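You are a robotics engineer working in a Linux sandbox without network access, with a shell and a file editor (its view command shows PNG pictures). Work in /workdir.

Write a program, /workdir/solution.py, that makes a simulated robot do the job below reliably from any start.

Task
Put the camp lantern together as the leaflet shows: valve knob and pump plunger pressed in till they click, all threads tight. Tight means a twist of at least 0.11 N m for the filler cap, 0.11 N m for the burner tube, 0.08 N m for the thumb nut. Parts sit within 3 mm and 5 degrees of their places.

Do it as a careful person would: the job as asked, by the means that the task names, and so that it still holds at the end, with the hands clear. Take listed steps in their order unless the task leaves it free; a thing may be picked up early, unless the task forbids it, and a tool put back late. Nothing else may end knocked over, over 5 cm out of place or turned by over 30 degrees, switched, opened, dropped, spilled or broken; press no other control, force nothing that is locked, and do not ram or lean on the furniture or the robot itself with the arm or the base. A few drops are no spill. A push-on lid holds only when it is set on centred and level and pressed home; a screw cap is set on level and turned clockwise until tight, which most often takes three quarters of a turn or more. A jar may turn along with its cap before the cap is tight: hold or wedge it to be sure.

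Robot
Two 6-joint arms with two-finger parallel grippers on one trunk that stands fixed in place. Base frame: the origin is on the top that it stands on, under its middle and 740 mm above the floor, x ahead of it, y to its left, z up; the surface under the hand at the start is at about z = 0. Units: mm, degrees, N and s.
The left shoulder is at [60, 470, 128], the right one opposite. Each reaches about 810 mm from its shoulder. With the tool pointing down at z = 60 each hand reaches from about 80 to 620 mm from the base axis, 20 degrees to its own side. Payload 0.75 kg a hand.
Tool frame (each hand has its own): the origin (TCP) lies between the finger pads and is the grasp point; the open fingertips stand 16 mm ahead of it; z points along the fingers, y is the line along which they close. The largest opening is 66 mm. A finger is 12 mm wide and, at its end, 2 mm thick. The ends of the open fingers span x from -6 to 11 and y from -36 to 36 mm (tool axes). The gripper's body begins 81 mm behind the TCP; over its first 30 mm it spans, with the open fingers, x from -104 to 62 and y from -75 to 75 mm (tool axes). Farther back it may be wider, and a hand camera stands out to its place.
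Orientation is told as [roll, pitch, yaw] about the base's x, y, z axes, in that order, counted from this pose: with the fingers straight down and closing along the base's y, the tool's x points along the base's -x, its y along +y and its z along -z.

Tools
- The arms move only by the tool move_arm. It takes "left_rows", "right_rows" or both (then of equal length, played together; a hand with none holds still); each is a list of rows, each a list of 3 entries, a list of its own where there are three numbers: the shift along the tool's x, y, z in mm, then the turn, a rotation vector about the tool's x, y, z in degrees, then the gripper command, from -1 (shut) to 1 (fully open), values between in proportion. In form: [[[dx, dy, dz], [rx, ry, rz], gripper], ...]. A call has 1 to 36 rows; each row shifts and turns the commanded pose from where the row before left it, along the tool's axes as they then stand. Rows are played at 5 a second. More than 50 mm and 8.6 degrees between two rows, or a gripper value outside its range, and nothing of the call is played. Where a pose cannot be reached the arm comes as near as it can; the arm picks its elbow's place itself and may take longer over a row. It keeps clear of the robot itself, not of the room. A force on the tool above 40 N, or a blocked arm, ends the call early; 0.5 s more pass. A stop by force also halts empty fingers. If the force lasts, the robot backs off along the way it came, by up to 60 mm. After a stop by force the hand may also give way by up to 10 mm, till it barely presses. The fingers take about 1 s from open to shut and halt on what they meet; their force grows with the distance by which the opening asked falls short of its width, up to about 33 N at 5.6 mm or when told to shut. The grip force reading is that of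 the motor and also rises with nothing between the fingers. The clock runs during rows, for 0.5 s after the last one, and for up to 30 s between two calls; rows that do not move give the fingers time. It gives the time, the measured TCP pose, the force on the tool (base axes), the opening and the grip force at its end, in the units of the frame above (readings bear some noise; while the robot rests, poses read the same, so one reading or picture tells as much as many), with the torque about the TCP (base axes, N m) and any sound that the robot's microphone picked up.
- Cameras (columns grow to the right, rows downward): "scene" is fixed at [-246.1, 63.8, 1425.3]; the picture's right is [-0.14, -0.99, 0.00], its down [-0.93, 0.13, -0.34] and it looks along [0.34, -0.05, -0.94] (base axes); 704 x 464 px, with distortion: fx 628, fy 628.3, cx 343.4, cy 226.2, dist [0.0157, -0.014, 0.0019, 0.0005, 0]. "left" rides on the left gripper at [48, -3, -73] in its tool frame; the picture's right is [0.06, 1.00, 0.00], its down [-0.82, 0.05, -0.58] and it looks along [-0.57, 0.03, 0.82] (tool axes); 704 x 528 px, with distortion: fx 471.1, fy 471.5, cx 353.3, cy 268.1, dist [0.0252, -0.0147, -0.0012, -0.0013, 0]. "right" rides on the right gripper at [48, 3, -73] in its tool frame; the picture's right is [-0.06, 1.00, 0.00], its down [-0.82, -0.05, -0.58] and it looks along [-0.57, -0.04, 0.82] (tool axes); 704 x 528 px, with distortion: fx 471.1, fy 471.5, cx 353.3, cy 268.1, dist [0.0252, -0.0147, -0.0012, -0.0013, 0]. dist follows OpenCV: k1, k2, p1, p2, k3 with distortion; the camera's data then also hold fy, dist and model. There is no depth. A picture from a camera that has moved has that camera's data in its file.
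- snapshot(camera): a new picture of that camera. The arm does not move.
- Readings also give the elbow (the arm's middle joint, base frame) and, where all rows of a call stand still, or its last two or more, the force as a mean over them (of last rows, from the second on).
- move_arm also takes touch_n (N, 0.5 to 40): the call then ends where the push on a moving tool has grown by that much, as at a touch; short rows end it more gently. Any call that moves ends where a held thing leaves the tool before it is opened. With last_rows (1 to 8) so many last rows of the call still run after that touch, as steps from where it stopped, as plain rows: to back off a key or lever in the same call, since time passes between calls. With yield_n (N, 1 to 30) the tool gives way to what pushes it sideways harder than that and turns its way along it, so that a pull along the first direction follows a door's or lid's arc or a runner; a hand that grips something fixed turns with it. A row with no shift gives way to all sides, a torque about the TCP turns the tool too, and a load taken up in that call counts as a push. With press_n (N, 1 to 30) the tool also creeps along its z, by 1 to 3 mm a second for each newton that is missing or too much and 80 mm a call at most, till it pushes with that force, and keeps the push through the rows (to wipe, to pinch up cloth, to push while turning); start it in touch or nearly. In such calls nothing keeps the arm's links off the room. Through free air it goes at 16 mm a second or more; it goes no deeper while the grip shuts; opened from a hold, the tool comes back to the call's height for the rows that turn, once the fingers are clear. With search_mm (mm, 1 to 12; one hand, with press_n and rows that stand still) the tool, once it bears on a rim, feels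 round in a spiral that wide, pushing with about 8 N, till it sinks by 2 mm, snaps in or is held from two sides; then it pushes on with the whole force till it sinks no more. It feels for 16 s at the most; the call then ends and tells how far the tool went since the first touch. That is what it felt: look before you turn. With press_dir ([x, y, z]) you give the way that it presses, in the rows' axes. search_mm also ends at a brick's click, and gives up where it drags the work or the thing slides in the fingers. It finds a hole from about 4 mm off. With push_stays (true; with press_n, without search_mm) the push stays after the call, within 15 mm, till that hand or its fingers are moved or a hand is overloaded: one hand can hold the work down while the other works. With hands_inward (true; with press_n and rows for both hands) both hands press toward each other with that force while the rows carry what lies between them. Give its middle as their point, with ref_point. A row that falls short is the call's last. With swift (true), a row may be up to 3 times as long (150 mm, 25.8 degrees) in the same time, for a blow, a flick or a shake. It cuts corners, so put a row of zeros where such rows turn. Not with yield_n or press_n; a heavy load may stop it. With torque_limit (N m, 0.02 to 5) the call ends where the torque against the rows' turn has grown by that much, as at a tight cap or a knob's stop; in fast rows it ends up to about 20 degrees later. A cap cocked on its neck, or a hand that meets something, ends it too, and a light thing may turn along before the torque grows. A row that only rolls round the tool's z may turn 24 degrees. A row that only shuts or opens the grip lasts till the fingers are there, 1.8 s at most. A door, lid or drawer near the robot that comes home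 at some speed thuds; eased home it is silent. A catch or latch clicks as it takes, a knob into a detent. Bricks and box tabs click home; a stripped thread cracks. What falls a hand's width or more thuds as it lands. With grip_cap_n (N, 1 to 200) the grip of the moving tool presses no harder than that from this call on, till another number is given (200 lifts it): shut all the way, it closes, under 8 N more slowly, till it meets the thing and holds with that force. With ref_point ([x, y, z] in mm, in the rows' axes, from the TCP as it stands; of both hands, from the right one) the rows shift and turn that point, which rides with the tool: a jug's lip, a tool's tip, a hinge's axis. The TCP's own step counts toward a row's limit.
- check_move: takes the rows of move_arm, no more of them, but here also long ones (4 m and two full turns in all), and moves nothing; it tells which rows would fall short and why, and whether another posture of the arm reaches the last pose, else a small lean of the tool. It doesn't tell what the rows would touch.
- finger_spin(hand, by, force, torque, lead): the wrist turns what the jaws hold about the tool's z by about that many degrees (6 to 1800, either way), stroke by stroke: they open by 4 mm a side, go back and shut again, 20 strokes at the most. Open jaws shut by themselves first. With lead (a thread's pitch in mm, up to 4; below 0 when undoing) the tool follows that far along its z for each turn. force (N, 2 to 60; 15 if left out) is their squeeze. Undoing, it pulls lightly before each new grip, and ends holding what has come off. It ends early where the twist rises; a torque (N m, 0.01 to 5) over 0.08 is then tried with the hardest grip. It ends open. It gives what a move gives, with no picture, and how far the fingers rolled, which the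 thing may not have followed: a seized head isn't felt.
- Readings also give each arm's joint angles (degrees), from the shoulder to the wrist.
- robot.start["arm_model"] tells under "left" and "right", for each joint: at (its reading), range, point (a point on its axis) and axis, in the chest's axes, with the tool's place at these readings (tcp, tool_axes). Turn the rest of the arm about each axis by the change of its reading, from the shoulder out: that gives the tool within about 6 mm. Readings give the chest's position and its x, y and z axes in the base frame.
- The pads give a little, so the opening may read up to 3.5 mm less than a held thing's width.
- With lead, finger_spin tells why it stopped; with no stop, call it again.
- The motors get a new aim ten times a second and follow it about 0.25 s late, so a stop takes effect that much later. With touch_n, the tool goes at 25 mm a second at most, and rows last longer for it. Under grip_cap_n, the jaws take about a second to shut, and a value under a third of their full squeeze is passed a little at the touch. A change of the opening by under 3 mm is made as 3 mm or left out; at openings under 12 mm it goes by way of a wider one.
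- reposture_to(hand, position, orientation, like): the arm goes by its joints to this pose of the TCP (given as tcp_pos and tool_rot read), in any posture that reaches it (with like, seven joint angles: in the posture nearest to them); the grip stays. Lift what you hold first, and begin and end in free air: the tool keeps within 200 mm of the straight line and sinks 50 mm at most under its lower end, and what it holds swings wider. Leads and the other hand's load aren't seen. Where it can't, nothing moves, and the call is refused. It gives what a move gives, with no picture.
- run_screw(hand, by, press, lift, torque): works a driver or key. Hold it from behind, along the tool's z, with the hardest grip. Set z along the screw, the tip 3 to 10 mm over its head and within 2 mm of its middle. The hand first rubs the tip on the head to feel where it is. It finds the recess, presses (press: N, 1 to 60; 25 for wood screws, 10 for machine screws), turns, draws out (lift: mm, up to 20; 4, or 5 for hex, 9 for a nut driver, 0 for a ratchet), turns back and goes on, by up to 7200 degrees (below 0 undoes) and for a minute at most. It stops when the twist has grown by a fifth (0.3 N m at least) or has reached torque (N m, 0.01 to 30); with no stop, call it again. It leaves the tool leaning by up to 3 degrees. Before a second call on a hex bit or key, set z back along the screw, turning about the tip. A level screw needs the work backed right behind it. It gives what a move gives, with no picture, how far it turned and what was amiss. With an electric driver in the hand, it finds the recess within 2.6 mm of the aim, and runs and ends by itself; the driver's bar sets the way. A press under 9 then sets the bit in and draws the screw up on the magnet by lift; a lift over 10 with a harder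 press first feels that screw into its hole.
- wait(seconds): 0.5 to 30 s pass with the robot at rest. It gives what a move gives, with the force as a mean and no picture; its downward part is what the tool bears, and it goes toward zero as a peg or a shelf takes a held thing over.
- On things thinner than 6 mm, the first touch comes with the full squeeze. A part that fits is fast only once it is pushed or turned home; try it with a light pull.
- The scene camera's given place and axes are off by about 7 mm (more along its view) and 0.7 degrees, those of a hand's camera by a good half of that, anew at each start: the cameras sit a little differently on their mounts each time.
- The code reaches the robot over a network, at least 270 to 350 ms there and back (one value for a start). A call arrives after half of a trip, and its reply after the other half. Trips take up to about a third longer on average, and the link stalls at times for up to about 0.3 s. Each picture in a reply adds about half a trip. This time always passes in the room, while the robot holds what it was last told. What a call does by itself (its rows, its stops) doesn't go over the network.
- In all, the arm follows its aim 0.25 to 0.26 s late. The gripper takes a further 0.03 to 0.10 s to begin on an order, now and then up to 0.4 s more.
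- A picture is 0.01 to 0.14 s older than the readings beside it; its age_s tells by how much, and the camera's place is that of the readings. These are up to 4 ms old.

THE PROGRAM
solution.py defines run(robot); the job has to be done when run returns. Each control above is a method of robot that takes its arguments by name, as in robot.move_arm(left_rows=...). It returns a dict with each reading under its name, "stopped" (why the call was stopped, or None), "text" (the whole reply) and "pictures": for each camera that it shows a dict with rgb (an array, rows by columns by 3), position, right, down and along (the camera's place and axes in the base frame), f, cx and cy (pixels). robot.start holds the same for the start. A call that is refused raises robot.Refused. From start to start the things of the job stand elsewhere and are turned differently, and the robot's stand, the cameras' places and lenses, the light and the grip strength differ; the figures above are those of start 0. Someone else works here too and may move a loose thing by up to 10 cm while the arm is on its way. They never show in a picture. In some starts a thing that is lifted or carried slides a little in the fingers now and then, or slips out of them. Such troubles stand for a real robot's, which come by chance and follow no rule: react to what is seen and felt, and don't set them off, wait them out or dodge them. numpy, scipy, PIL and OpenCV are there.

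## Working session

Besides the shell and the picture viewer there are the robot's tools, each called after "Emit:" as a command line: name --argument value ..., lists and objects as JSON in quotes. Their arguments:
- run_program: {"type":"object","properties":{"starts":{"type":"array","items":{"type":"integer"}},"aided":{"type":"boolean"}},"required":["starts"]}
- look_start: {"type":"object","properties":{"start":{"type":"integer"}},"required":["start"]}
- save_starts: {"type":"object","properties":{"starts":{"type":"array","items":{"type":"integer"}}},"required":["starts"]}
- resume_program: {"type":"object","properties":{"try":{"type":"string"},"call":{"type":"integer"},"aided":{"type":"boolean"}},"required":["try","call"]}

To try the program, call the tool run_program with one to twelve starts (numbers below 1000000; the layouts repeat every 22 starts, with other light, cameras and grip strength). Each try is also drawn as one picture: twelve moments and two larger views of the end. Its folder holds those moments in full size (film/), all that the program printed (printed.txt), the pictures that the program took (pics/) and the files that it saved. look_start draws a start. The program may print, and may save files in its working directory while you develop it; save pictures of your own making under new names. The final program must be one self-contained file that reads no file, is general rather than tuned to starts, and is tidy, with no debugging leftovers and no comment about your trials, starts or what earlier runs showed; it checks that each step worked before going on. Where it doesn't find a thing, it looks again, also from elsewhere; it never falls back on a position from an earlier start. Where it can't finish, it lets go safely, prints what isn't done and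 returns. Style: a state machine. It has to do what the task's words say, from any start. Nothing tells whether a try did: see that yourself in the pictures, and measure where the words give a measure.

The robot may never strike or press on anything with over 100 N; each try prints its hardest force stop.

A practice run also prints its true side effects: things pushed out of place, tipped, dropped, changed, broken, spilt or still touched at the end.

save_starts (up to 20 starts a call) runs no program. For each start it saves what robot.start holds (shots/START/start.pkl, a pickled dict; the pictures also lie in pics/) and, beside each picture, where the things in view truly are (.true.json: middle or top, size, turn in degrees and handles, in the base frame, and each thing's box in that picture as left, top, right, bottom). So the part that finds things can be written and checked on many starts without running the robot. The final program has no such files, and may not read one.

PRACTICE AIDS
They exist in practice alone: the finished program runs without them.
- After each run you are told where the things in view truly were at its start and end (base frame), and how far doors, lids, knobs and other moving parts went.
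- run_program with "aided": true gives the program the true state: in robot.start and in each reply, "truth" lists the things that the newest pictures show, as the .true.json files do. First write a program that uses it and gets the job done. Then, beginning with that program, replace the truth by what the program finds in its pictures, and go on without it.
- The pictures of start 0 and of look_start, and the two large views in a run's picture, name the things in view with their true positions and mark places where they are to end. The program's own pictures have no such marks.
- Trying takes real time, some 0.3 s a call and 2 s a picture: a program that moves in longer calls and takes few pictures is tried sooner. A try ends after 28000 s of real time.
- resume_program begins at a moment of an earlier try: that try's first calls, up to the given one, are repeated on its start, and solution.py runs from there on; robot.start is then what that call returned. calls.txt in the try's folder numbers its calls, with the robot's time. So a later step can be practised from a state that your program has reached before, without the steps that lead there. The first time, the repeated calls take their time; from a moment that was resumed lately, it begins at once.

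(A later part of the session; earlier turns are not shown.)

Emit:
run_program --starts '[119,120,122,123,127,130,131,110,116,121,124,126]'

```text
start 119: the program ran to its end; ended at 1763 s after 998 calls; force stops 0; side effects: none; picture: runs/032_start119/film.png
truly, at the start (base frame, mm): lantern tank middle [394.0, -73.0, 70.0], turned -165.0 degrees; steel collar middle [438.0, 223.0, 27.0], turned -69.0 degrees; burner pan middle [285.0, -435.0, 13.0], turned -90.0 degrees; mesh mantle middle [323.0, 84.0, 29.0], turned -152.0 degrees; lantern globe middle [443.0, -279.0, 56.0], turned 142.0 degrees; globe guard middle [442.0, -472.0, 53.0], turned -99.0 degrees; lantern hood middle [268.0, -268.0, 19.0], turned 163.0 degrees; filler cap middle [346.0, 191.0, 16.0], turned 31.0 degrees; valve knob middle [216.0, 157.0, 10.0], turned 105.0 degrees; pump plunger middle [373.0, 257.0, 13.0], turned 123.0 degrees; burner tube middle [410.0, 80.0, 71.0], turned -90.0 degrees; thumb nut middle [275.0, 80.0, 19.0], turned -90.0 degrees; green parts board middle [345.0, 150.0, 12.0], turned -90.0 degrees; blue parts board middle [360.0, -360.0, 3.0], turned -90.0 degrees; lantern leaflet middle [625.0, 215.0, 133.0], turned -90.0 degrees; teal t-shirt middle [619.0, -313.0, 30.0], its own corners (two of the hem, then the upper outer ends) [[627.0, -351.0, 4.0], [572.0, -338.0, 1.0], [615.0, -250.0, 1.0], [685.0, -375.0, 1.0]], the middle of its top edge [661.0, -315.0, 3.0], 20% lying open
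truly, at the end (base frame, mm): lantern tank middle [323.0, -115.0, 70.0], turned -174.0 degrees; steel collar middle [323.0, -114.0, 91.0], turned -138.0 degrees; burner pan middle [323.0, -114.0, 119.0], turned -64.0 degrees; mesh mantle middle [323.0, -115.0, 168.0], turned -162.0 degrees; lantern globe middle [324.0, -114.0, 166.0], turned -170.0 degrees; globe guard middle [323.0, -115.0, 163.0], turned -15.0 degrees; lantern hood middle [323.0, -115.0, 229.0], turned -171.0 degrees; filler cap middle [375.0, -109.0, 80.0], turned -53.0 degrees; valve knob middle [317.0, -61.0, 80.0], turned 47.0 degrees; pump plunger middle [270.0, -121.0, 53.0], turned 40.0 degrees; burner tube middle [323.0, -115.0, 191.0], turned -171.0 degrees; thumb nut middle [323.0, -115.0, 254.0], turned -123.0 degrees; blue parts board middle [360.0, -360.0, 3.0], turned -90.0 degrees; yellow plug middle [222.0, -553.0, 6.0], turned -130.0 degrees; yellow plug middle [222.0, -581.0, 6.0], turned 109.0 degrees; yellow plug lead middle [354.0, -567.0, 2.0]
The lantern is put together.
calls 998 real 3468 cpu 189 MB 323 left []

start 120: the program ran to its end; ended at 2031 s after 1200 calls; force stops 1, the hardest at 40 N; side effects: none; picture: runs/032_start120/film.png
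truly, at the start (base frame, mm): lantern tank middle [345.0, -99.0, 70.0], turned -89.0 degrees; steel collar middle [382.0, 237.0, 27.0], turned -170.0 degrees; burner pan middle [285.0, -435.0, 13.0], turned -90.0 degrees; mesh mantle middle [446.0, 136.0, 29.0], turned 16.0 degrees; lantern globe middle [420.0, -350.0, 56.0], turned 92.0 degrees; globe guard middle [409.0, -472.0, 53.0], turned -4.0 degrees; lantern hood middle [246.0, -283.0, 19.0], turned 173.0 degrees; filler cap middle [231.0, 95.0, 15.0], turned 161.0 degrees; valve knob middle [339.0, 165.0, 16.0], turned 142.0 degrees; pump plunger middle [240.0, 229.0, 12.0], turned -115.0 degrees; burner tube middle [410.0, 80.0, 71.0], turned -90.0 degrees; thumb nut middle [451.0, 74.0, 19.0], turned 179.0 degrees; green parts board middle [345.0, 150.0, 12.0], turned -90.0 degrees; blue parts board middle [360.0, -360.0, 3.0], turned -90.0 degrees; lantern leaflet middle [624.0, 208.0, 133.0], turned -89.0 degrees; teal t-shirt middle [619.0, -313.0, 30.0], its own corners (two of the hem, then the upper outer ends) [[627.0, -351.0, 4.0], [572.0, -338.0, 1.0], [615.0, -250.0, 1.0], [685.0, -375.0, 1.0]], the middle of its top edge [661.0, -315.0, 3.0], 20% lying open
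truly, at the end (base frame, mm): lantern tank middle [353.0, -99.0, 70.0], turned -118.0 degrees; steel collar middle [354.0, -99.0, 91.0], turned 80.0 degrees; burner pan middle [353.0, -99.0, 119.0], turned -85.0 degrees; mesh mantle middle [354.0, -98.0, 168.0], turned -58.0 degrees; lantern globe middle [353.0, -99.0, 166.0], turned 85.0 degrees; globe guard middle [351.0, -99.0, 163.0], turned -1.0 degrees; lantern hood middle [352.0, -99.0, 229.0], turned 171.0 degrees; filler cap middle [378.0, -52.0, 80.0], turned 24.0 degrees; valve knob middle [306.0, -74.0, 80.0], turned 14.0 degrees; pump plunger middle [328.0, -146.0, 53.0], turned -25.0 degrees; burner tube middle [353.0, -99.0, 191.0], turned 175.0 degrees; thumb nut middle [353.0, -99.0, 254.0], turned 130.0 degrees; blue parts board middle [360.0, -360.0, 3.0], turned -90.0 degrees; yellow plug middle [222.0, -581.0, 6.0], turned 109.0 degrees; yellow plug lead middle [354.0, -567.0, 2.0]; white plug middle [222.0, -601.0, 6.0], turned 129.0 degrees
globe guard: it does not sit in its place
thumb nut: the right arm fell short: stopped in row 1 (right hand): the held thing left the tool; the commanded pose is now the measured one
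thumb nut: the right arm fell short: stopped in row 4 (right hand): the force on the tool passed its limit at 40 N (the readings are from after the stop); the commanded pose is now the measured one
thumb nut: it does not sit in its place
The lantern is put together.
calls 1200 real 4059 cpu 233 MB 323 left []

start 122: the program ran to its end; ended at 1800 s after 1013 calls; force stops 0; side effects: none; picture: runs/032_start122/film.png
truly, at the start (base frame, mm): lantern tank middle [365.0, -90.0, 70.0], turned 166.0 degrees; steel collar middle [405.0, 210.0, 27.0], turned -90.0 degrees; burner pan middle [285.0, -435.0, 13.0], turned -90.0 degrees; mesh mantle middle [340.0, 80.0, 29.0], turned -90.0 degrees; lantern globe middle [430.0, -285.0, 56.0], turned -90.0 degrees; globe guard middle [426.0, -420.0, 53.0], turned -127.0 degrees; lantern hood middle [263.0, -294.0, 19.0], turned 174.0 degrees; filler cap middle [311.0, 213.0, 16.0], turned 67.0 degrees; valve knob middle [215.0, 110.0, 10.0], turned 178.0 degrees; pump plunger middle [367.0, 126.0, 16.0], turned -89.0 degrees; burner tube middle [410.0, 80.0, 71.0], turned -90.0 degrees; thumb nut middle [275.0, 80.0, 19.0], turned -90.0 degrees; green parts board middle [345.0, 150.0, 12.0], turned -90.0 degrees; lantern leaflet middle [628.0, 153.0, 133.0], turned -89.0 degrees; blue parts board middle [360.0, -360.0, 3.0], turned -90.0 degrees; teal t-shirt middle [619.0, -313.0, 30.0], its own corners (two of the hem, then the upper outer ends) [[627.0, -351.0, 4.0], [572.0, -338.0, 1.0], [615.0, -250.0, 1.0], [685.0, -375.0, 1.0]], the middle of its top edge [661.0, -315.0, 3.0], 20% lying open
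truly, at the end (base frame, mm): lantern tank middle [340.0, -127.0, 70.0], turned 161.0 degrees; steel collar middle [340.0, -127.0, 91.0], turned -71.0 degrees; burner pan middle [340.0, -127.0, 119.0], turned -62.0 degrees; mesh mantle middle [339.0, -127.0, 168.0], turned -119.0 degrees; lantern globe middle [339.0, -128.0, 166.0], turned -62.0 degrees; globe guard middle [339.0, -127.0, 163.0], turned -63.0 degrees; lantern hood middle [339.0, -127.0, 228.0], turned -162.0 degrees; valve knob middle [358.0, -76.0, 80.0], turned 104.0 degrees; pump plunger middle [290.0, -110.0, 53.0], turned 151.0 degrees; burner tube middle [340.0, -127.0, 191.0], turned -172.0 degrees; thumb nut middle [340.0, -127.0, 254.0], turned -131.0 degrees; blue parts board middle [360.0, -360.0, 3.0], turned -90.0 degrees; yellow plug lead middle [354.0, -567.0, 2.0]; green parts board middle [345.0, 150.0, 12.0], turned -90.0 degrees; white plug lead middle [354.0, -615.0, 2.0]; red plug middle [222.0, -649.0, 6.0], turned -126.0 degrees
Not in its place any more: pump plunger, valve knob
calls 1013 real 3351 cpu 207 MB 325 left []

start 123: the program ran to its end; ended at 2011 s after 1137 calls; force stops 0; side effects: none; picture: runs/032_start123/film.png
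truly, at the start (base frame, mm): lantern tank middle [386.0, -97.0, 70.0], turned 175.0 degrees; steel collar middle [386.0, 230.0, 27.0], turned 38.0 degrees; burner pan middle [275.0, -450.0, 13.0], turned -85.0 degrees; mesh mantle middle [296.0, 90.0, 29.0], turned -94.0 degrees; lantern globe middle [457.0, -275.0, 56.0], turned 75.0 degrees; globe guard middle [447.0, -411.0, 53.0], turned -95.0 degrees; lantern hood middle [256.0, -285.0, 19.0], turned 173.0 degrees; filler cap middle [229.0, 166.0, 14.0], turned -21.0 degrees; valve knob middle [298.0, 154.0, 16.0], turned 123.0 degrees; pump plunger middle [449.0, 109.0, 12.0], turned 98.0 degrees; burner tube middle [410.0, 80.0, 71.0], turned -90.0 degrees; thumb nut middle [393.0, 120.0, 19.0], turned -87.0 degrees; green parts board middle [345.0, 150.0, 12.0], turned -90.0 degrees; blue parts board middle [359.0, -362.0, 3.0], turned -87.0 degrees; lantern leaflet middle [625.0, 215.0, 133.0], turned -90.0 degrees; teal t-shirt middle [619.0, -312.0, 30.0], its own corners (two of the hem, then the upper outer ends) [[627.0, -351.0, 4.0], [572.0, -338.0, 1.0], [615.0, -250.0, 1.0], [685.0, -375.0, 1.0]], the middle of its top edge [661.0, -315.0, 3.0], 20% lying open
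truly, at the end (base frame, mm): lantern tank middle [340.0, -132.0, 70.0], turned 163.0 degrees; steel collar middle [340.0, -132.0, 91.0], turned -46.0 degrees; burner pan middle [340.0, -133.0, 119.0], turned -59.0 degrees; mesh mantle middle [339.0, -132.0, 168.0], turned -121.0 degrees; lantern globe middle [338.0, -132.0, 166.0], turned 122.0 degrees; globe guard middle [338.0, -133.0, 163.0], turned -38.0 degrees; lantern hood middle [339.0, -133.0, 228.0], turned -154.0 degrees; filler cap middle [390.0, -148.0, 80.0], turned 169.0 degrees; valve knob middle [355.0, -81.0, 80.0], turned 131.0 degrees; pump plunger middle [289.0, -117.0, 53.0], turned -1.0 degrees; burner tube middle [340.0, -132.0, 191.0], turned -160.0 degrees; thumb nut middle [340.0, -132.0, 254.0], turned 35.0 degrees; blue parts board middle [359.0, -362.0, 3.0], turned -87.0 degrees; yellow plug middle [222.0, -553.0, 6.0], turned -130.0 degrees; yellow plug middle [222.0, -581.0, 6.0], turned 109.0 degrees; yellow plug lead middle [354.0, -567.0, 2.0]
The lantern is put together.
calls 1137 real 3840 cpu 201 MB 323 left []

start 127: the program ran to its end; ended at 1652 s after 977 calls; force stops 0; side effects: none; picture: runs/032_start127/film.png
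truly, at the start (base frame, mm): lantern tank middle [304.0, -87.0, 70.0], turned -97.0 degrees; steel collar middle [454.0, 197.0, 27.0], turned 166.0 degrees; burner pan middle [264.0, -452.0, 13.0], turned -113.0 degrees; mesh mantle middle [509.0, 102.0, 16.0], turned 91.0 degrees; lantern globe middle [425.0, -309.0, 56.0], turned 9.0 degrees; globe guard middle [419.0, -442.0, 53.0], turned -92.0 degrees; lantern hood middle [285.0, -291.0, 19.0], turned -92.0 degrees; filler cap middle [224.0, 209.0, 13.0], turned -25.0 degrees; valve knob middle [263.0, 130.0, 16.0], turned -60.0 degrees; pump plunger middle [342.0, 65.0, 16.0], turned 88.0 degrees; burner tube middle [410.0, 80.0, 71.0], turned -90.0 degrees; thumb nut middle [348.0, 235.0, 19.0], turned -57.0 degrees; green parts board middle [345.0, 150.0, 12.0], turned -90.0 degrees; lantern leaflet middle [630.0, 95.0, 133.0], turned -90.0 degrees; blue parts board middle [351.0, -365.0, 3.0], turned -92.0 degrees
truly, at the end (base frame, mm): lantern tank middle [303.0, -88.0, 70.0], turned -109.0 degrees; steel collar middle [303.0, -88.0, 91.0], turned 89.0 degrees; burner pan middle [304.0, -88.0, 119.0], turned -66.0 degrees; mesh mantle middle [303.0, -88.0, 168.0], turned -8.0 degrees; lantern globe middle [303.0, -87.0, 166.0], turned 44.0 degrees; globe guard middle [305.0, -87.0, 163.0], turned -46.0 degrees; lantern hood middle [303.0, -88.0, 228.0], turned -87.0 degrees; filler cap middle [321.0, -38.0, 80.0], turned -105.0 degrees; valve knob middle [252.0, -70.0, 80.0], turned -129.0 degrees; pump plunger middle [286.0, -138.0, 53.0], turned 50.0 degrees; burner tube middle [303.0, -88.0, 191.0], turned -148.0 degrees; thumb nut middle [303.0, -88.0, 254.0], turned -57.0 degrees; blue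 parts board middle [351.0, -365.0, 3.0], turned -92.0 degrees; yellow plug lead middle [354.0, -567.0, 2.0]; white plug middle [222.0, -601.0, 6.0], turned 129.0 degrees; green parts board middle [343.0, 153.0, 12.0], turned -90.0 degrees
The lantern is put together.
calls 977 real 3169 cpu 199 MB 325 left []

start 130: the program ran to its end; ended at 1870 s after 1087 calls; force stops 0; side effects: none; picture: runs/032_start130/film.png
truly, at the start (base frame, mm): lantern tank middle [306.0, -82.0, 70.0], turned -88.0 degrees; steel collar middle [386.0, 223.0, 27.0], turned -75.0 degrees; burner pan middle [285.0, -435.0, 13.0], turned -90.0 degrees; mesh mantle middle [438.0, -16.0, 16.0], turned 4.0 degrees; lantern globe middle [413.0, -299.0, 56.0], turned -12.0 degrees; globe guard middle [441.0, -446.0, 53.0], turned 74.0 degrees; lantern hood middle [232.0, -268.0, 19.0], turned -63.0 degrees; filler cap middle [216.0, 127.0, 10.0], turned 167.0 degrees; valve knob middle [262.0, 218.0, 16.0], turned 163.0 degrees; pump plunger middle [368.0, 160.0, 16.0], turned -155.0 degrees; burner tube middle [410.0, 80.0, 71.0], turned -90.0 degrees; thumb nut middle [275.0, 80.0, 19.0], turned -90.0 degrees; green parts board middle [345.0, 150.0, 12.0], turned -90.0 degrees; lantern leaflet middle [615.0, 195.0, 133.0], turned -86.0 degrees; blue parts board middle [360.0, -360.0, 3.0], turned -90.0 degrees; teal t-shirt middle [619.0, -313.0, 30.0], its own corners (two of the hem, then the upper outer ends) [[627.0, -351.0, 4.0], [572.0, -338.0, 1.0], [615.0, -250.0, 1.0], [685.0, -375.0, 1.0]], the middle of its top edge [661.0, -315.0, 3.0], 20% lying open
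truly, at the end (base frame, mm): lantern tank middle [297.0, -70.0, 70.0], turned -94.0 degrees; steel collar middle [297.0, -70.0, 91.0], turned -109.0 degrees; burner pan middle [297.0, -69.0, 119.0], turned -54.0 degrees; mesh mantle middle [297.0, -70.0, 168.0], turned 35.0 degrees; lantern globe middle [296.0, -69.0, 166.0], turned 35.0 degrees; globe guard middle [295.0, -70.0, 163.0], turned 144.0 degrees; lantern hood middle [297.0, -69.0, 228.0], turned -87.0 degrees; filler cap middle [300.0, -17.0, 80.0], turned 104.0 degrees; valve knob middle [243.0, -66.0, 80.0], turned 33.0 degrees; pump plunger middle [293.0, -122.0, 53.0], turned 78.0 degrees; burner tube middle [297.0, -70.0, 191.0], turned -134.0 degrees; thumb nut middle [297.0, -70.0, 254.0], turned 65.0 degrees; blue parts board middle [360.0, -360.0, 3.0], turned -90.0 degrees; yellow plug middle [222.0, -553.0, 6.0], turned -130.0 degrees; yellow plug middle [222.0, -581.0, 6.0], turned 109.0 degrees; white plug middle [222.0, -601.0, 6.0], turned 129.0 degrees
thumb nut: it is not in the fingers as it should be
The lantern is put together.
calls 1087 real 3647 cpu 250 MB 323 left []

start 131: the program ran to its end; ended at 1866 s after 1055 calls; force stops 0; side effects: none; picture: runs/032_start131/film.png
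truly, at the start (base frame, mm): lantern tank middle [401.0, 7.0, 70.0], turned 4.0 degrees; steel collar middle [454.0, 297.0, 27.0], turned -47.0 degrees; burner pan middle [280.0, -345.0, 13.0], turned -87.0 degrees; mesh mantle middle [356.0, 145.0, 29.0], turned -129.0 degrees; lantern globe middle [433.0, -198.0, 56.0], turned 4.0 degrees; globe guard middle [439.0, -359.0, 53.0], turned -149.0 degrees; lantern hood middle [281.0, -197.0, 19.0], turned -87.0 degrees; filler cap middle [226.0, 243.0, 13.0], turned 54.0 degrees; valve knob middle [347.0, 215.0, 16.0], turned 104.0 degrees; pump plunger middle [397.0, 232.0, 16.0], turned 166.0 degrees; burner tube middle [410.0, 180.0, 71.0], turned -90.0 degrees; thumb nut middle [256.0, 161.0, 19.0], turned 75.0 degrees; green parts board middle [345.0, 250.0, 12.0], turned -90.0 degrees; blue parts board middle [352.0, -266.0, 3.0], turned -87.0 degrees; teal t-shirt middle [619.0, -212.0, 30.0], its own corners (two of the hem, then the upper outer ends) [[627.0, -251.0, 4.0], [572.0, -238.0, 1.0], [615.0, -150.0, 1.0], [685.0, -275.0, 1.0]], the middle of its top edge [661.0, -215.0, 3.0], 20% lying open; lantern leaflet middle [625.0, 315.0, 133.0], turned -90.0 degrees
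truly, at the end (base frame, mm): lantern tank middle [237.0, -34.0, 70.0], turned 4.0 degrees; steel collar middle [237.0, -34.0, 91.0], turned -116.0 degrees; burner pan middle [237.0, -33.0, 119.0], turned -42.0 degrees; mesh mantle middle [237.0, -33.0, 168.0], turned 150.0 degrees; lantern globe middle [236.0, -33.0, 166.0], turned 63.0 degrees; globe guard middle [236.0, -34.0, 163.0], turned -70.0 degrees; lantern hood middle [237.0, -34.0, 228.0], turned -64.0 degrees; filler cap middle [185.0, -38.0, 80.0], turned 67.0 degrees; valve knob middle [241.0, -87.0, 80.0], turned 165.0 degrees; pump plunger middle [290.0, -30.0, 53.0], turned 25.0 degrees; burner tube middle [237.0, -34.0, 191.0], turned 163.0 degrees; thumb nut middle [237.0, -34.0, 254.0], turned 177.0 degrees; yellow plug middle [222.0, -453.0, 6.0], turned -130.0 degrees; yellow plug middle [222.0, -481.0, 6.0], turned 109.0 degrees; white plug middle [222.0, -501.0, 6.0], turned 129.0 degrees; yellow plug lead middle [354.0, -467.0, 2.0]
The lantern is put together.
calls 1055 real 3508 cpu 189 MB 324 left []

start 110: the program ran to its end; ended at 1644 s after 964 calls; force stops 0; side effects: none; picture: runs/032_start110/film.png
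truly, at the start (base frame, mm): lantern tank middle [283.0, -91.0, 70.0], turned -22.0 degrees; steel collar middle [415.0, 246.0, 25.0], turned 58.0 degrees; burner pan middle [226.0, -442.0, 13.0], turned 50.0 degrees; mesh mantle middle [220.0, 236.0, 29.0], turned 71.0 degrees; lantern globe middle [419.0, -290.0, 56.0], turned 6.0 degrees; globe guard middle [412.0, -437.0, 53.0], turned -169.0 degrees; lantern hood middle [242.0, -287.0, 19.0], turned -90.0 degrees; filler cap middle [290.0, 174.0, 16.0], turned 61.0 degrees; valve knob middle [174.0, 178.0, 13.0], turned 166.0 degrees; pump plunger middle [317.0, 97.0, 16.0], turned 107.0 degrees; burner tube middle [360.0, 80.0, 71.0], turned -90.0 degrees; thumb nut middle [222.0, 60.0, 19.0], turned 82.0 degrees; green parts board middle [295.0, 150.0, 12.0], turned -90.0 degrees; lantern leaflet middle [583.0, 203.0, 133.0], turned -90.0 degrees; blue parts board middle [310.0, -360.0, 3.0], turned -90.0 degrees; teal t-shirt middle [569.0, -313.0, 30.0], its own corners (two of the hem, then the upper outer ends) [[577.0, -351.0, 4.0], [522.0, -338.0, 1.0], [565.0, -250.0, 1.0], [635.0, -375.0, 1.0]], the middle of its top edge [611.0, -315.0, 3.0], 20% lying open
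truly, at the end (base frame, mm): lantern tank middle [282.0, -91.0, 70.0], turned -25.0 degrees; steel collar middle [283.0, -91.0, 91.0], turned -34.0 degrees; burner pan middle [283.0, -91.0, 119.0], turned 103.0 degrees; mesh mantle middle [282.0, -91.0, 168.0], turned 134.0 degrees; lantern globe middle [284.0, -91.0, 166.0], turned 58.0 degrees; globe guard middle [282.0, -89.0, 163.0], turned -86.0 degrees; lantern hood middle [282.0, -90.0, 228.0], turned -64.0 degrees; filler cap middle [234.0, -69.0, 80.0], turned -28.0 degrees; valve knob middle [260.0, -140.0, 80.0], turned -165.0 degrees; burner tube middle [282.0, -91.0, 191.0], turned -118.0 degrees; thumb nut middle [282.0, -91.0, 254.0], turned 75.0 degrees; blue parts board middle [310.0, -360.0, 3.0], turned -90.0 degrees; yellow plug middle [172.0, -553.0, 6.0], turned -130.0 degrees; yellow plug lead middle [304.0, -567.0, 2.0]; yellow plug middle [172.0, -581.0, 6.0], turned 109.0 degrees; green parts board middle [295.0, 150.0, 12.0], turned -90.0 degrees
The lantern is put together.
calls 964 real 3493 cpu 213 MB 325 left []

start 116: the program ran to its end; ended at 1738 s after 954 calls; force stops 0; side effects: none; picture: runs/032_start116/film.png
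truly, at the start (base frame, mm): lantern tank middle [333.0, -102.0, 70.0], turned 170.0 degrees; steel collar middle [467.0, 236.0, 25.0], turned 90.0 degrees; burner pan middle [285.0, -435.0, 13.0], turned -90.0 degrees; mesh mantle middle [380.0, 149.0, 29.0], turned 41.0 degrees; lantern globe middle [463.0, -295.0, 56.0], turned 89.0 degrees; globe guard middle [439.0, -470.0, 53.0], turned -87.0 degrees; lantern hood middle [292.0, -287.0, 19.0], turned -90.0 degrees; valve knob middle [311.0, 223.0, 16.0], turned 37.0 degrees; pump plunger middle [456.0, 137.0, 13.0], turned 25.0 degrees; burner tube middle [410.0, 80.0, 71.0], turned -90.0 degrees; thumb nut middle [251.0, 84.0, 19.0], turned 74.0 degrees; green parts board middle [345.0, 150.0, 12.0], turned -90.0 degrees; blue parts board middle [360.0, -360.0, 3.0], turned -90.0 degrees; teal t-shirt middle [619.0, -313.0, 30.0], its own corners (two of the hem, then the upper outer ends) [[627.0, -351.0, 4.0], [572.0, -338.0, 1.0], [615.0, -250.0, 1.0], [685.0, -375.0, 1.0]], the middle of its top edge [661.0, -315.0, 3.0], 20% lying open; lantern leaflet middle [625.0, 215.0, 133.0], turned -90.0 degrees; yellow plug lead middle [354.0, -567.0, 2.0]
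truly, at the end (base frame, mm): lantern tank middle [332.0, -102.0, 70.0], turned 165.0 degrees; steel collar middle [332.0, -103.0, 91.0], turned 10.0 degrees; burner pan middle [331.0, -102.0, 119.0], turned -58.0 degrees; mesh mantle middle [331.0, -102.0, 168.0], turned -25.0 degrees; lantern globe middle [332.0, -102.0, 166.0], turned 132.0 degrees; globe guard middle [331.0, -100.0, 163.0], turned -16.0 degrees; lantern hood middle [332.0, -102.0, 228.0], turned -70.0 degrees; valve knob middle [345.0, -50.0, 80.0], turned 0.0 degrees; pump plunger middle [280.0, -89.0, 53.0], turned 13.0 degrees; burner tube middle [332.0, -102.0, 191.0], turned -146.0 degrees; thumb nut middle [332.0, -102.0, 254.0], turned 13.0 degrees; blue parts board middle [360.0, -360.0, 3.0], turned -90.0 degrees; yellow plug middle [222.0, -553.0, 6.0], turned -130.0 degrees; yellow plug middle [222.0, -581.0, 6.0], turned 109.0 degrees; yellow plug lead middle [354.0, -567.0, 2.0]; white plug middle [222.0, -601.0, 6.0], turned 129.0 degrees
The lantern is put together.
calls 954 real 3279 cpu 182 MB 323 left []

start 121: the program ran to its end; ended at 1816 s after 1068 calls; force stops 10, the hardest at 40 N; side effects: none; picture: runs/032_start121/film.png
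truly, at the start (base frame, mm): lantern tank middle [393.0, -93.0, 70.0], turned -84.0 degrees; steel collar middle [397.0, 268.0, 26.0], turned 87.0 degrees; burner pan middle [286.0, -455.0, 13.0], turned 55.0 degrees; mesh mantle middle [387.0, 189.0, 29.0], turned 3.0 degrees; lantern globe middle [430.0, -285.0, 56.0], turned -90.0 degrees; globe guard middle [447.0, -448.0, 53.0], turned 176.0 degrees; lantern hood middle [292.0, -287.0, 19.0], turned -90.0 degrees; filler cap middle [312.0, 213.0, 16.0], turned -79.0 degrees; valve knob middle [227.0, 148.0, 14.0], turned 93.0 degrees; pump plunger middle [359.0, 142.0, 16.0], turned -105.0 degrees; burner tube middle [410.0, 80.0, 71.0], turned -90.0 degrees; thumb nut middle [251.0, 232.0, 19.0], turned 130.0 degrees; green parts board middle [345.0, 150.0, 12.0], turned -90.0 degrees; lantern leaflet middle [631.0, 171.0, 133.0], turned -90.0 degrees; blue parts board middle [360.0, -360.0, 3.0], turned -90.0 degrees; teal t-shirt middle [619.0, -313.0, 30.0], its own corners (two of the hem, then the upper outer ends) [[627.0, -351.0, 4.0], [572.0, -338.0, 1.0], [615.0, -250.0, 1.0], [685.0, -375.0, 1.0]], the middle of its top edge [661.0, -315.0, 3.0], 20% lying open
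truly, at the end (base frame, mm): lantern tank middle [326.0, -153.0, 73.0], turned -80.0 degrees; steel collar middle [326.0, -153.0, 94.0], turned 95.0 degrees; burner pan middle [326.0, -152.0, 122.0], turned 111.0 degrees; mesh mantle middle [325.0, -148.0, 171.0], turned -48.0 degrees; lantern globe middle [326.0, -149.0, 169.0], turned -69.0 degrees; globe guard middle [328.0, -149.0, 166.0], turned -84.0 degrees; lantern hood middle [325.0, -146.0, 231.0], turned -36.0 degrees; filler cap middle [316.0, -101.0, 81.0], turned -94.0 degrees; valve knob middle [272.0, -162.0, 84.0], turned 31.0 degrees; pump plunger middle [335.0, -206.0, 58.0], turned 71.0 degrees; burner tube middle [326.0, -148.0, 194.0], turned -137.0 degrees; thumb nut middle [326.0, -145.0, 257.0], turned 75.0 degrees; blue parts board middle [359.0, -369.0, 3.0], turned -89.0 degrees; yellow plug middle [222.0, -553.0, 6.0], turned -130.0 degrees; yellow plug middle [222.0, -581.0, 6.0], turned 109.0 degrees; yellow plug lead middle [354.0, -567.0, 2.0]
thumb nut: it is not in the fingers as it should be
thumb nut: the right arm fell short: stopped in row 1 (right hand): the held thing left the tool; the commanded pose is now the measured one
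thumb nut: the right arm fell short: stopped in row 4 (right hand): the force on the tool passed its limit at 40 N (the readings are from after the stop); the commanded pose is now the measured one
thumb nut: the right arm fell short: stopped in row 4 (right hand): the force on the tool passed its limit at 40 N (the readings are from after the stop); the commanded pose is now the measured one
thumb nut: the right arm fell short: stopped in row 4 (right hand): the force on the tool passed its limit at 40 N (the readings are from after the stop); the commanded pose is now the measured one
thumb nut: the right arm fell short: stopped in row 3 (right hand): the force on the tool passed its limit at 40 N (the readings are from after the stop); the commanded pose is now the measured one
thumb nut: the right arm fell short: stopped in row 3 (right hand): the force on the tool passed its limit at 40 N (the readings are from after the stop); the commanded pose is now the measured one
thumb nut: the right arm fell short: stopped in row 4 (right hand): the force on the tool passed its limit at 40 N (the readings are from after the stop); the commanded pose is now the measured one
thumb nut: the right arm fell short: stopped in row 4 (right hand): the force on the tool passed its limit at 40 N (the readings are from after the stop); the commanded pose is now the measured one
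thumb nut: the right arm fell short: stopped in row 4 (right hand): the force on the tool passed its limit at 40 N (the readings are from after the stop); the commanded pose is now the measured one
thumb nut: the right arm fell short: stopped in row 4 (right hand): the force on the tool passed its limit at 40 N (the readings are from after the stop); the commanded pose is now the measured one
while letting go: the right arm fell short: stopped in row 4 (right hand): the force on the tool passed its limit at 40 N (the readings are from after the stop); the commanded pose is now the measured one
while letting go: the right arm fell short: stopped in row 9 (right hand): the held thing left the tool; the commanded pose is now the measured one
Not done: thumb nut
calls 1068 real 3554 cpu 198 MB 326 left ['thumb nut']

start 124: the program ran to its end; ended at 1731 s after 1044 calls; force stops 0; side effects: none; picture: runs/032_start124/film.png
truly, at the start (base frame, mm): lantern tank middle [341.0, -92.0, 70.0], turned -169.0 degrees; steel collar middle [385.0, 254.0, 27.0], turned -53.0 degrees; burner pan middle [282.0, -449.0, 13.0], turned -91.0 degrees; mesh mantle middle [365.0, 46.0, 29.0], turned 165.0 degrees; lantern globe middle [430.0, -302.0, 56.0], turned -91.0 degrees; globe guard middle [450.0, -471.0, 53.0], turned 4.0 degrees; lantern hood middle [259.0, -295.0, 19.0], turned -27.0 degrees; filler cap middle [223.0, 131.0, 13.0], turned -158.0 degrees; valve knob middle [320.0, 144.0, 16.0], turned -93.0 degrees; pump plunger middle [436.0, 162.0, 16.0], turned 93.0 degrees; burner tube middle [410.0, 80.0, 71.0], turned -90.0 degrees; thumb nut middle [275.0, 80.0, 19.0], turned -90.0 degrees; green parts board middle [345.0, 150.0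, 12.0], turned -90.0 degrees; blue parts board middle [358.0, -375.0, 3.0], turned -91.0 degrees; lantern leaflet middle [627.0, 212.0, 133.0], turned -88.0 degrees; teal t-shirt middle [619.0, -313.0, 30.0], its own corners (two of the hem, then the upper outer ends) [[627.0, -351.0, 4.0], [572.0, -338.0, 1.0], [615.0, -250.0, 1.0], [685.0, -375.0, 1.0]], the middle of its top edge [661.0, -315.0, 3.0], 20% lying open
truly, at the end (base frame, mm): lantern tank middle [318.0, -122.0, 70.0], turned -177.0 degrees; steel collar middle [319.0, -122.0, 91.0], turned -24.0 degrees; burner pan middle [318.0, -122.0, 119.0], turned -44.0 degrees; mesh mantle middle [319.0, -121.0, 168.0], turned -174.0 degrees; lantern globe middle [318.0, -123.0, 166.0], turned -61.0 degrees; globe guard middle [317.0, -121.0, 163.0], turned 59.0 degrees; lantern hood middle [318.0, -122.0, 228.0], turned -11.0 degrees; filler cap middle [371.0, -119.0, 80.0], turned 148.0 degrees; valve knob middle [316.0, -68.0, 80.0], turned -78.0 degrees; pump plunger middle [265.0, -124.0, 53.0], turned -16.0 degrees; burner tube middle [318.0, -122.0, 191.0], turned -159.0 degrees; thumb nut middle [318.0, -122.0, 254.0], turned -23.0 degrees; blue parts board middle [358.0, -375.0, 3.0], turned -91.0 degrees; yellow plug middle [222.0, -553.0, 6.0], turned -130.0 degrees; yellow plug middle [222.0, -581.0, 6.0], turned 109.0 degrees; yellow plug lead middle [354.0, -567.0, 2.0]
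pump plunger: the other hand does not see it
pump plunger: the other hand does not see it
The lantern is put together.
calls 1044 real 3322 cpu 196 MB 323 left []

start 126: the program ran to its end; ended at 1643 s after 963 calls; force stops 0; side effects: none; picture: runs/032_start126/film.png
truly, at the start (base frame, mm): lantern tank middle [352.0, -84.0, 70.0], turned -16.0 degrees; steel collar middle [427.0, 240.0, 27.0], turned -17.0 degrees; burner pan middle [278.0, -426.0, 13.0], turned -92.0 degrees; mesh mantle middle [359.0, 136.0, 29.0], turned 127.0 degrees; lantern globe middle [439.0, -321.0, 56.0], turned -138.0 degrees; globe guard middle [408.0, -461.0, 53.0], turned 93.0 degrees; lantern hood middle [291.0, -278.0, 19.0], turned -92.0 degrees; filler cap middle [312.0, 219.0, 16.0], turned -120.0 degrees; valve knob middle [224.0, 202.0, 13.0], turned 8.0 degrees; pump plunger middle [284.0, 76.0, 16.0], turned 20.0 degrees; burner tube middle [410.0, 80.0, 71.0], turned -90.0 degrees; thumb nut middle [468.0, 50.0, 15.0], turned 89.0 degrees; green parts board middle [345.0, 150.0, 12.0], turned -90.0 degrees; blue parts board middle [356.0, -354.0, 3.0], turned -92.0 degrees; lantern leaflet middle [629.0, 216.0, 133.0], turned -89.0 degrees; teal t-shirt middle [619.0, -313.0, 30.0], its own corners (two of the hem, then the upper outer ends) [[627.0, -351.0, 4.0], [572.0, -338.0, 1.0], [615.0, -250.0, 1.0], [685.0, -375.0, 1.0]], the middle of its top edge [661.0, -315.0, 3.0], 20% lying open
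truly, at the end (base frame, mm): lantern tank middle [308.0, -126.0, 70.0], turned -18.0 degrees; steel collar middle [308.0, -125.0, 91.0], turned -110.0 degrees; burner pan middle [308.0, -125.0, 119.0], turned -51.0 degrees; mesh mantle middle [309.0, -125.0, 168.0], turned 121.0 degrees; lantern globe middle [308.0, -124.0, 166.0], turned -94.0 degrees; globe guard middle [307.0, -124.0, 163.0], turned 167.0 degrees; lantern hood middle [309.0, -125.0, 229.0], turned -80.0 degrees; filler cap middle [258.0, -109.0, 80.0], turned 151.0 degrees; valve knob middle [292.0, -177.0, 80.0], turned -59.0 degrees; pump plunger middle [359.0, -142.0, 53.0], turned 9.0 degrees; burner tube middle [308.0, -126.0, 191.0], turned -139.0 degrees; thumb nut middle [308.0, -126.0, 254.0], turned -64.0 degrees; blue parts board middle [356.0, -354.0, 3.0], turned -92.0 degrees; yellow plug middle [222.0, -553.0, 6.0], turned -130.0 degrees; yellow plug middle [222.0, -581.0, 6.0], turned 109.0 degrees; yellow plug lead middle [354.0, -567.0, 2.0]
pump plunger: it is not in the fingers as it should be
The lantern is put together.
calls 963 real 3180 cpu 188 MB 323 left []
```

```bash
cd /workdir; n=$(grep -n "== carry thumb nut" runs/032_start121/log.txt | head -1 | cut -d: -f1); tail -n +$n runs/032_start121/log.txt | grep -v "route\|sink" | cut -c1-200 | head -70
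```

```text
 865  1441s == carry thumb nut 2733s
 866  1449s post 68 0 0.71 [67.3 3.7 67.6 -2.3 78.1 4.5]
 867  1453s == insert thumb nut 2752s
 869  1453s track thumb nut 1 (0.52 0.65) (1.04 2.76)
 869  1453s track thumb nut 4 (0.49 0.65) (0.99 2.76)
 876  1462s track thumb nut 1 (0.48 0.66) (1.06 2.54)
 876  1462s track thumb nut 4 (0.48 0.67) (1.03 2.55)
 876  1462s aligned [0.3 0.3] [-0.4 -0.7 17.6 0.2] None
 881  1471s lowered [0.2 0.2 8.8 1.7]
 883  1471s pivot (33 16 17 21 42 51 39 29 23 22 15) 0
 883  1471s track thumb nut 1 (0.37 0.66) (1.03 2.47)
 883  1471s track thumb nut 4 (0.38 0.68) (1.05 2.48)
 883  1471s !! TROUBLE it is not in the fingers as it should be
 883  1471s == recover thumb nut 2801s
 886  1478s pivot (55 35 19 26 52 72 52 36 35 38 35) 0
 886  1478s track thumb nut 1 (0.65) (0.54)
 887  1481s == plan thumb nut 2829s
 887  1481s == deliver thumb nut 2829s
 889  1484s track thumb nut 1 (0.70) (0.53)
 889  1484s == carry thumb nut 2836s
 890  1487s post 68 -15 0.83 [55.8 6.8 63.5 12.0 82.0 -20.8]
 891  1490s == insert thumb nut 2846s
 893  1490s track thumb nut 1 (0.52 0.64) (1.11 2.60)
 893  1490s track thumb nut 4 (0.51 0.58) (1.10 2.98)
 899  1498s track thumb nut 1 (0.50 0.66) (1.11 2.73)
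 899  1498s track thumb nut 4 (0.50 0.66) (1.13 2.73)
 899  1498s aligned [-0.2 0.2] [-0.9 -0.8 17.7 0.8] None
 906  1510s lowered [-0.4 0.0 7.0 2.6]
 908  1510s pivot (19 25 26 29 49 57 47 38 32 25 21) 0
 908  1510s track thumb nut 1 (0.57 0.66) (1.08 2.50)
 908  1510s entered [0.1 0.4 6.8 2.6] None None
 912  1518s inserted [0.2 0.2 5.7 3.0] None None
 912  1518s == tighten thumb nut 2916s
 913  1521s stroke 145.42 False 0.05 0.03 ()
 913  1521s == tighten thumb nut 2927s
 919  1531s track thumb nut 1 (0.60 0.67) (1.80 2.66)
 919  1531s regrip [-0.2 0.1 5.2 1.0] None None
 931  1549s gripped 22.20 [-1.2 -0.5 1.3 0.3 -0.3 -0.1]
 932  1554s stroke 444.34 False 0.06 0.03 ()
 932  1554s == tighten thumb nut 2985s
 938  1564s track thumb nut 1 (0.59 0.68) (1.87 2.70)
 938  1564s regrip [-0.2 0.3 4.4 0.6] None None
 941  1571s gripped 22.20 [0.0 -0.7 1.0 -0.4 -0.3 -0.1]
 942  1576s stroke 742.93 False -0.01 0.03 ()
 942  1576s == tighten thumb nut 3028s
 948  1585s track thumb nut 1 (0.60 0.61) (2.00 3.05)
 948  1585s regrip [0.4 -0.9 4.0 0.2] None None
 956  1598s gripped 22.20 [-2.2 -0.4 -2.2 0.1 -0.5 -0.2]
 957  1606s stroke 1042.22 False 0.03 0.03 ()
 957  1606s == tighten thumb nut 3087s
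 963  1615s track thumb nut 1 (0.54 0.60) (1.90 3.08)
 963  1615s track thumb nut 4 (0.55 0.58) (1.90 3.01)
 963  1615s regrip [0.1 -0.7 3.1 0.0] None None
 967  1625s gripped 22.20 [0.4 -0.8 1.0 -0.1 -0.3 -0.1]
 968  1630s stroke 1341.16 False 0.00 0.03 ()
 968  1630s == tighten thumb nut 3135s
 974  1640s track thumb nut 1 (0.60 0.64) (2.00 3.00)
 974  1640s regrip [-0.3 0.3 2.4 0.4] None None
 978  1648s gripped 22.20 [0.4 -0.5 1.9 0.1 -0.6 -0.3]
 979  1653s stroke 1640.23 False 0.00 0.02 ()
 979  1653s == tighten thumb nut 3183s
 985  1662s track thumb nut 1 (0.56 0.64) (1.96 3.00)
 985  1662s regrip [0.1 -0.8 2.0 0.5] None None
 993  1675s gripped 22.20 [0.4 -0.9 0.6 0.1 -0.2 0.1]
 994  1680s stroke 1939.38 False 0.02 0.02 ()
 994  1680s == tighten thumb nut 3232s
1000  1690s track thumb nut 1 (0.57 0.65) (1.96 2.99)
1000  1690s regrip [0.5 -0.1 1.1 0.6] None None
1007  1702s gripped 22.20 [0.1 -0.6 -0.4 0.0 0.3 -0.1]
1008  1706s stroke 2151.19 True -0.17 0.02 ()
```

```bash
cd /workdir; n=$(grep -n "== carry thumb nut" runs/032_start120/log.txt | head -1 | cut -d: -f1); tail -n +$n runs/032_start120/log.txt | grep -v "route\|sink" | cut -c1-200 | head -120
```

```text
 992  1641s == carry thumb nut 3374s
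 993  1646s post 58 0 0.78 [63.5 18.1 29.9 1.3 109.5 1.8]
 994  1650s == insert thumb nut 3390s
 996  1650s track thumb nut 1 (0.59 0.64) (0.97 4.13)
1006  1663s track thumb nut 1 (0.59 0.65) (1.00 3.83)
1006  1663s aligned [0.1 0.0] [-0.5 -0.9 18.0 0.4] None
1014  1675s lowered [-0.8 0.8 7.0 1.3]
1016  1675s pivot (34 27 12 27 66 69 52 43 26 30 25) 0
1016  1675s track thumb nut 1 (0.65 0.68) (0.96 3.83)
1016  1675s entered [-1.3 0.5 7.1 1.0] None None
1019  1682s inserted [-1.0 0.7 7.1 1.5] None None
1019  1682s == tighten thumb nut 3467s
1020  1685s stroke 160.57 False 0.02 0.01 ()
1020  1685s == tighten thumb nut 3478s
1026  1694s track thumb nut 1 (0.72 0.67) (1.68 3.98)
1026  1694s regrip [-0.3 0.1 5.4 0.9] None None
1037  1712s gripped 22.00 [-0.3 -0.3 -0.1 0.3 0.2 0.1]
1038  1717s stroke 458.34 False 0.02 0.01 ()
1038  1717s == tighten thumb nut 3537s
1044  1726s track thumb nut 1 (0.72 0.66) (1.84 4.06)
1044  1726s regrip [0.2 -1.1 5.5 0.6] None None
1050  1737s gripped 22.00 [0.0 -0.8 -1.7 -0.3 -0.2 0.1]
1051  1743s stroke 756.54 False 0.06 0.01 ()
1051  1743s == tighten thumb nut 3588s
1057  1752s track thumb nut 1 (0.69 0.67) (1.81 4.28)
1057  1752s regrip [0.2 -0.7 4.4 0.4] None None
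1062  1762s gripped 22.40 [-0.7 -0.5 -0.0 -0.2 -0.3 -0.2]
1063  1767s stroke 1056.04 False 0.04 0.01 ()
1063  1767s == tighten thumb nut 3640s
1069  1776s track thumb nut 1 (0.67 0.67) (1.88 4.22)
1069  1776s regrip [-0.3 -0.6 3.8 0.4] None None
1074  1786s gripped 22.00 [-0.9 0.3 -1.9 -0.1 -0.3 0.4]
1075  1792s stroke 1353.95 False 0.06 0.01 ()
1075  1792s == tighten thumb nut 3698s
1081  1802s track thumb nut 1 (0.69 0.67) (1.88 4.27)
1081  1802s regrip [-0.6 -0.3 3.1 0.5] None None
1088  1814s gripped 22.40 [0.0 -0.3 -0.9 -0.3 -0.3 -0.2]
1089  1820s stroke 1652.62 False 0.03 0.01 ()
1089  1820s == tighten thumb nut 3754s
1095  1828s track thumb nut 1 (0.67 0.67) (1.86 4.32)
1095  1828s regrip [-0.2 0.2 2.2 0.3] None None
1099  1837s gripped 22.00 [0.3 -0.2 2.3 -0.4 -0.6 0.2]
1100  1843s stroke 1951.07 False 0.02 0.02 ()
1100  1843s == tighten thumb nut 3803s
1106  1852s track thumb nut 1 (0.69 0.66) (1.83 4.26)
1106  1852s regrip [-0.4 -0.6 1.6 0.1] None None
1112  1863s gripped 22.80 [0.0 0.2 -2.3 -0.1 -0.1 -0.1]
1113  1868s stroke 2172.69 True -0.00 0.02 ()
1113  1868s == snug thumb nut 3846s
1115  1871s !! TROUBLE the right arm fell short: stopped in row 1 (right hand): the held thing left the tool; the commanded pose is now the measured one
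1115  1871s == recover thumb nut 3854s
1119  1879s == plan thumb nut 3868s
1128  1898s    try thumb nut 0.79 False [349.8 -104.6 254.1] 2.47
1128  1898s    try thumb nut 0.01 False [436.7 -45.9 12.5] 0.04
1128  1898s    try thumb nut 0.00 True [381.0 -84.0 82.5] 0.00
1128  1898s search thumb nut 4 True None
1128  1898s leg thumb nut right 13.63 [-2.8 0.0 22.6 0.0 165.0 0.0] [215.0 25.0 0.0] False
1128  1898s == approach thumb nut 3895s
1130  1906s track thumb nut 1 (0.75) (1.00)
1130  1906s == pick thumb nut 3903s
1132  1909s track thumb nut 1 (0.79) (1.00)
1137  1917s gripped 22.80 [-0.5 0.6 -1.2 0.1 -0.1 -0.1]
1139  1921s == deliver thumb nut 3926s
1140  1921s track thumb nut 1 (0.69) (0.59)
1140  1921s == set_down thumb nut 3929s
1141  1924s !! TROUBLE the right arm fell short: stopped in row 4 (right hand): the force on the tool passed its limit at 40 N (the readings are from after the stop); the commanded pose is now the mea
1141  1924s == recover thumb nut 3936s
1144  1930s == plan thumb nut 3943s
1144  1930s leg thumb nut right 14.28 [-2.8 0.0 22.6 0.0 165.0 0.0] [210.0 0.0 0.0] False
1144  1930s == approach thumb nut 3944s
1146  1934s track thumb nut 1 (0.71) (1.00)
1146  1934s == pick thumb nut 3950s
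1148  1937s track thumb nut 1 (0.76) (1.00)
1151  1942s gripped 22.80 [-0.4 1.1 -1.9 -0.4 -0.3 0.4]
1151  1942s == tighten thumb nut 3957s
1152  1944s stroke 2212.69 True -0.14 0.02 ()
1152  1944s == snug thumb nut 3960s
1155  1947s snug (0.36 0.11 0.24) True ()
1155  1947s == leave thumb nut 3966s
1159  1954s == check thumb nut 3973s
1160  1954s track thumb nut 1 (0.78 0.80) (1.00 0.66)
1160  1954s checked [-0.4 -0.5 2.8 0.8] None None
1160  1954s !! TROUBLE it does not sit in its place
1160  1954s == recover thumb nut 3975s
1160  1954s == plan thumb nut 3975s
1160  1954s leg thumb nut right 14.60 [-2.8 0.0 22.6 0.0 165.0 0.0] [210.0 0.0 0.0] False
1160  1954s == approach thumb nut 3976s
1162  1961s track thumb nut 1 (0.76) (1.00)
1162  1961s == pick thumb nut 3981s
1164  1964s track thumb nut 1 (0.75) (1.00)
1168  1971s gripped 22.80 [-0.1 1.0 0.9 0.0 -0.2 0.2]
1168  1971s == tighten thumb nut 3989s
1169  1972s stroke 2272.69 True -0.10 0.02 ()
1169  1972s == snug thumb nut 3993s
1175  1981s track thumb nut 1 (0.68 0.85) (1.00 0.70)
1175  1981s regrip [1.2 0.6 0.9 0.8] None None
1186  1998s gripped 22.40 [0.6 0.1 0.2 -0.3 -0.6 -0.0]
1188  2000s snug (0.15 0.19 0.29) True ()
1188  2000s == leave thumb nut 4027s
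1192  2007s == check thumb nut 4035s
1193  2007s track thumb nut 1 (0.70 0.79) (1.00 0.75)
1193  2007s checked [0.8 0.6 -0.3 0.9] None None
1193  2007s == plan  4036s
1193  2007s == inspect  4036s
1194  2014s post 58 0 1.00 [53.8 -23.2 104.7 -1.5 74.5 1.3]
1196  2017s post 58 0 1.00 [62.5 10.2 69.0 1.3 78.4 1.8]
1198  2021s track tank 1 (0.41) (10.49)
1198  2021s track tank 4 (0.48) (10.47)
1198  2021s end None None
1198  2021s inspect ((unger (0.15 0.37)) ( knob (0.24 1.72)) (r cap (0.18 0.85)) (ollar (0.00 0)) (r pan (0.66 1.27)) ( tube (0.00 0)) (antle (0.06 0.51)) (globe (0.70 0.31)) (guard (0.55 0.85)) ( hoo
1198  2021s == finish  4051s
```

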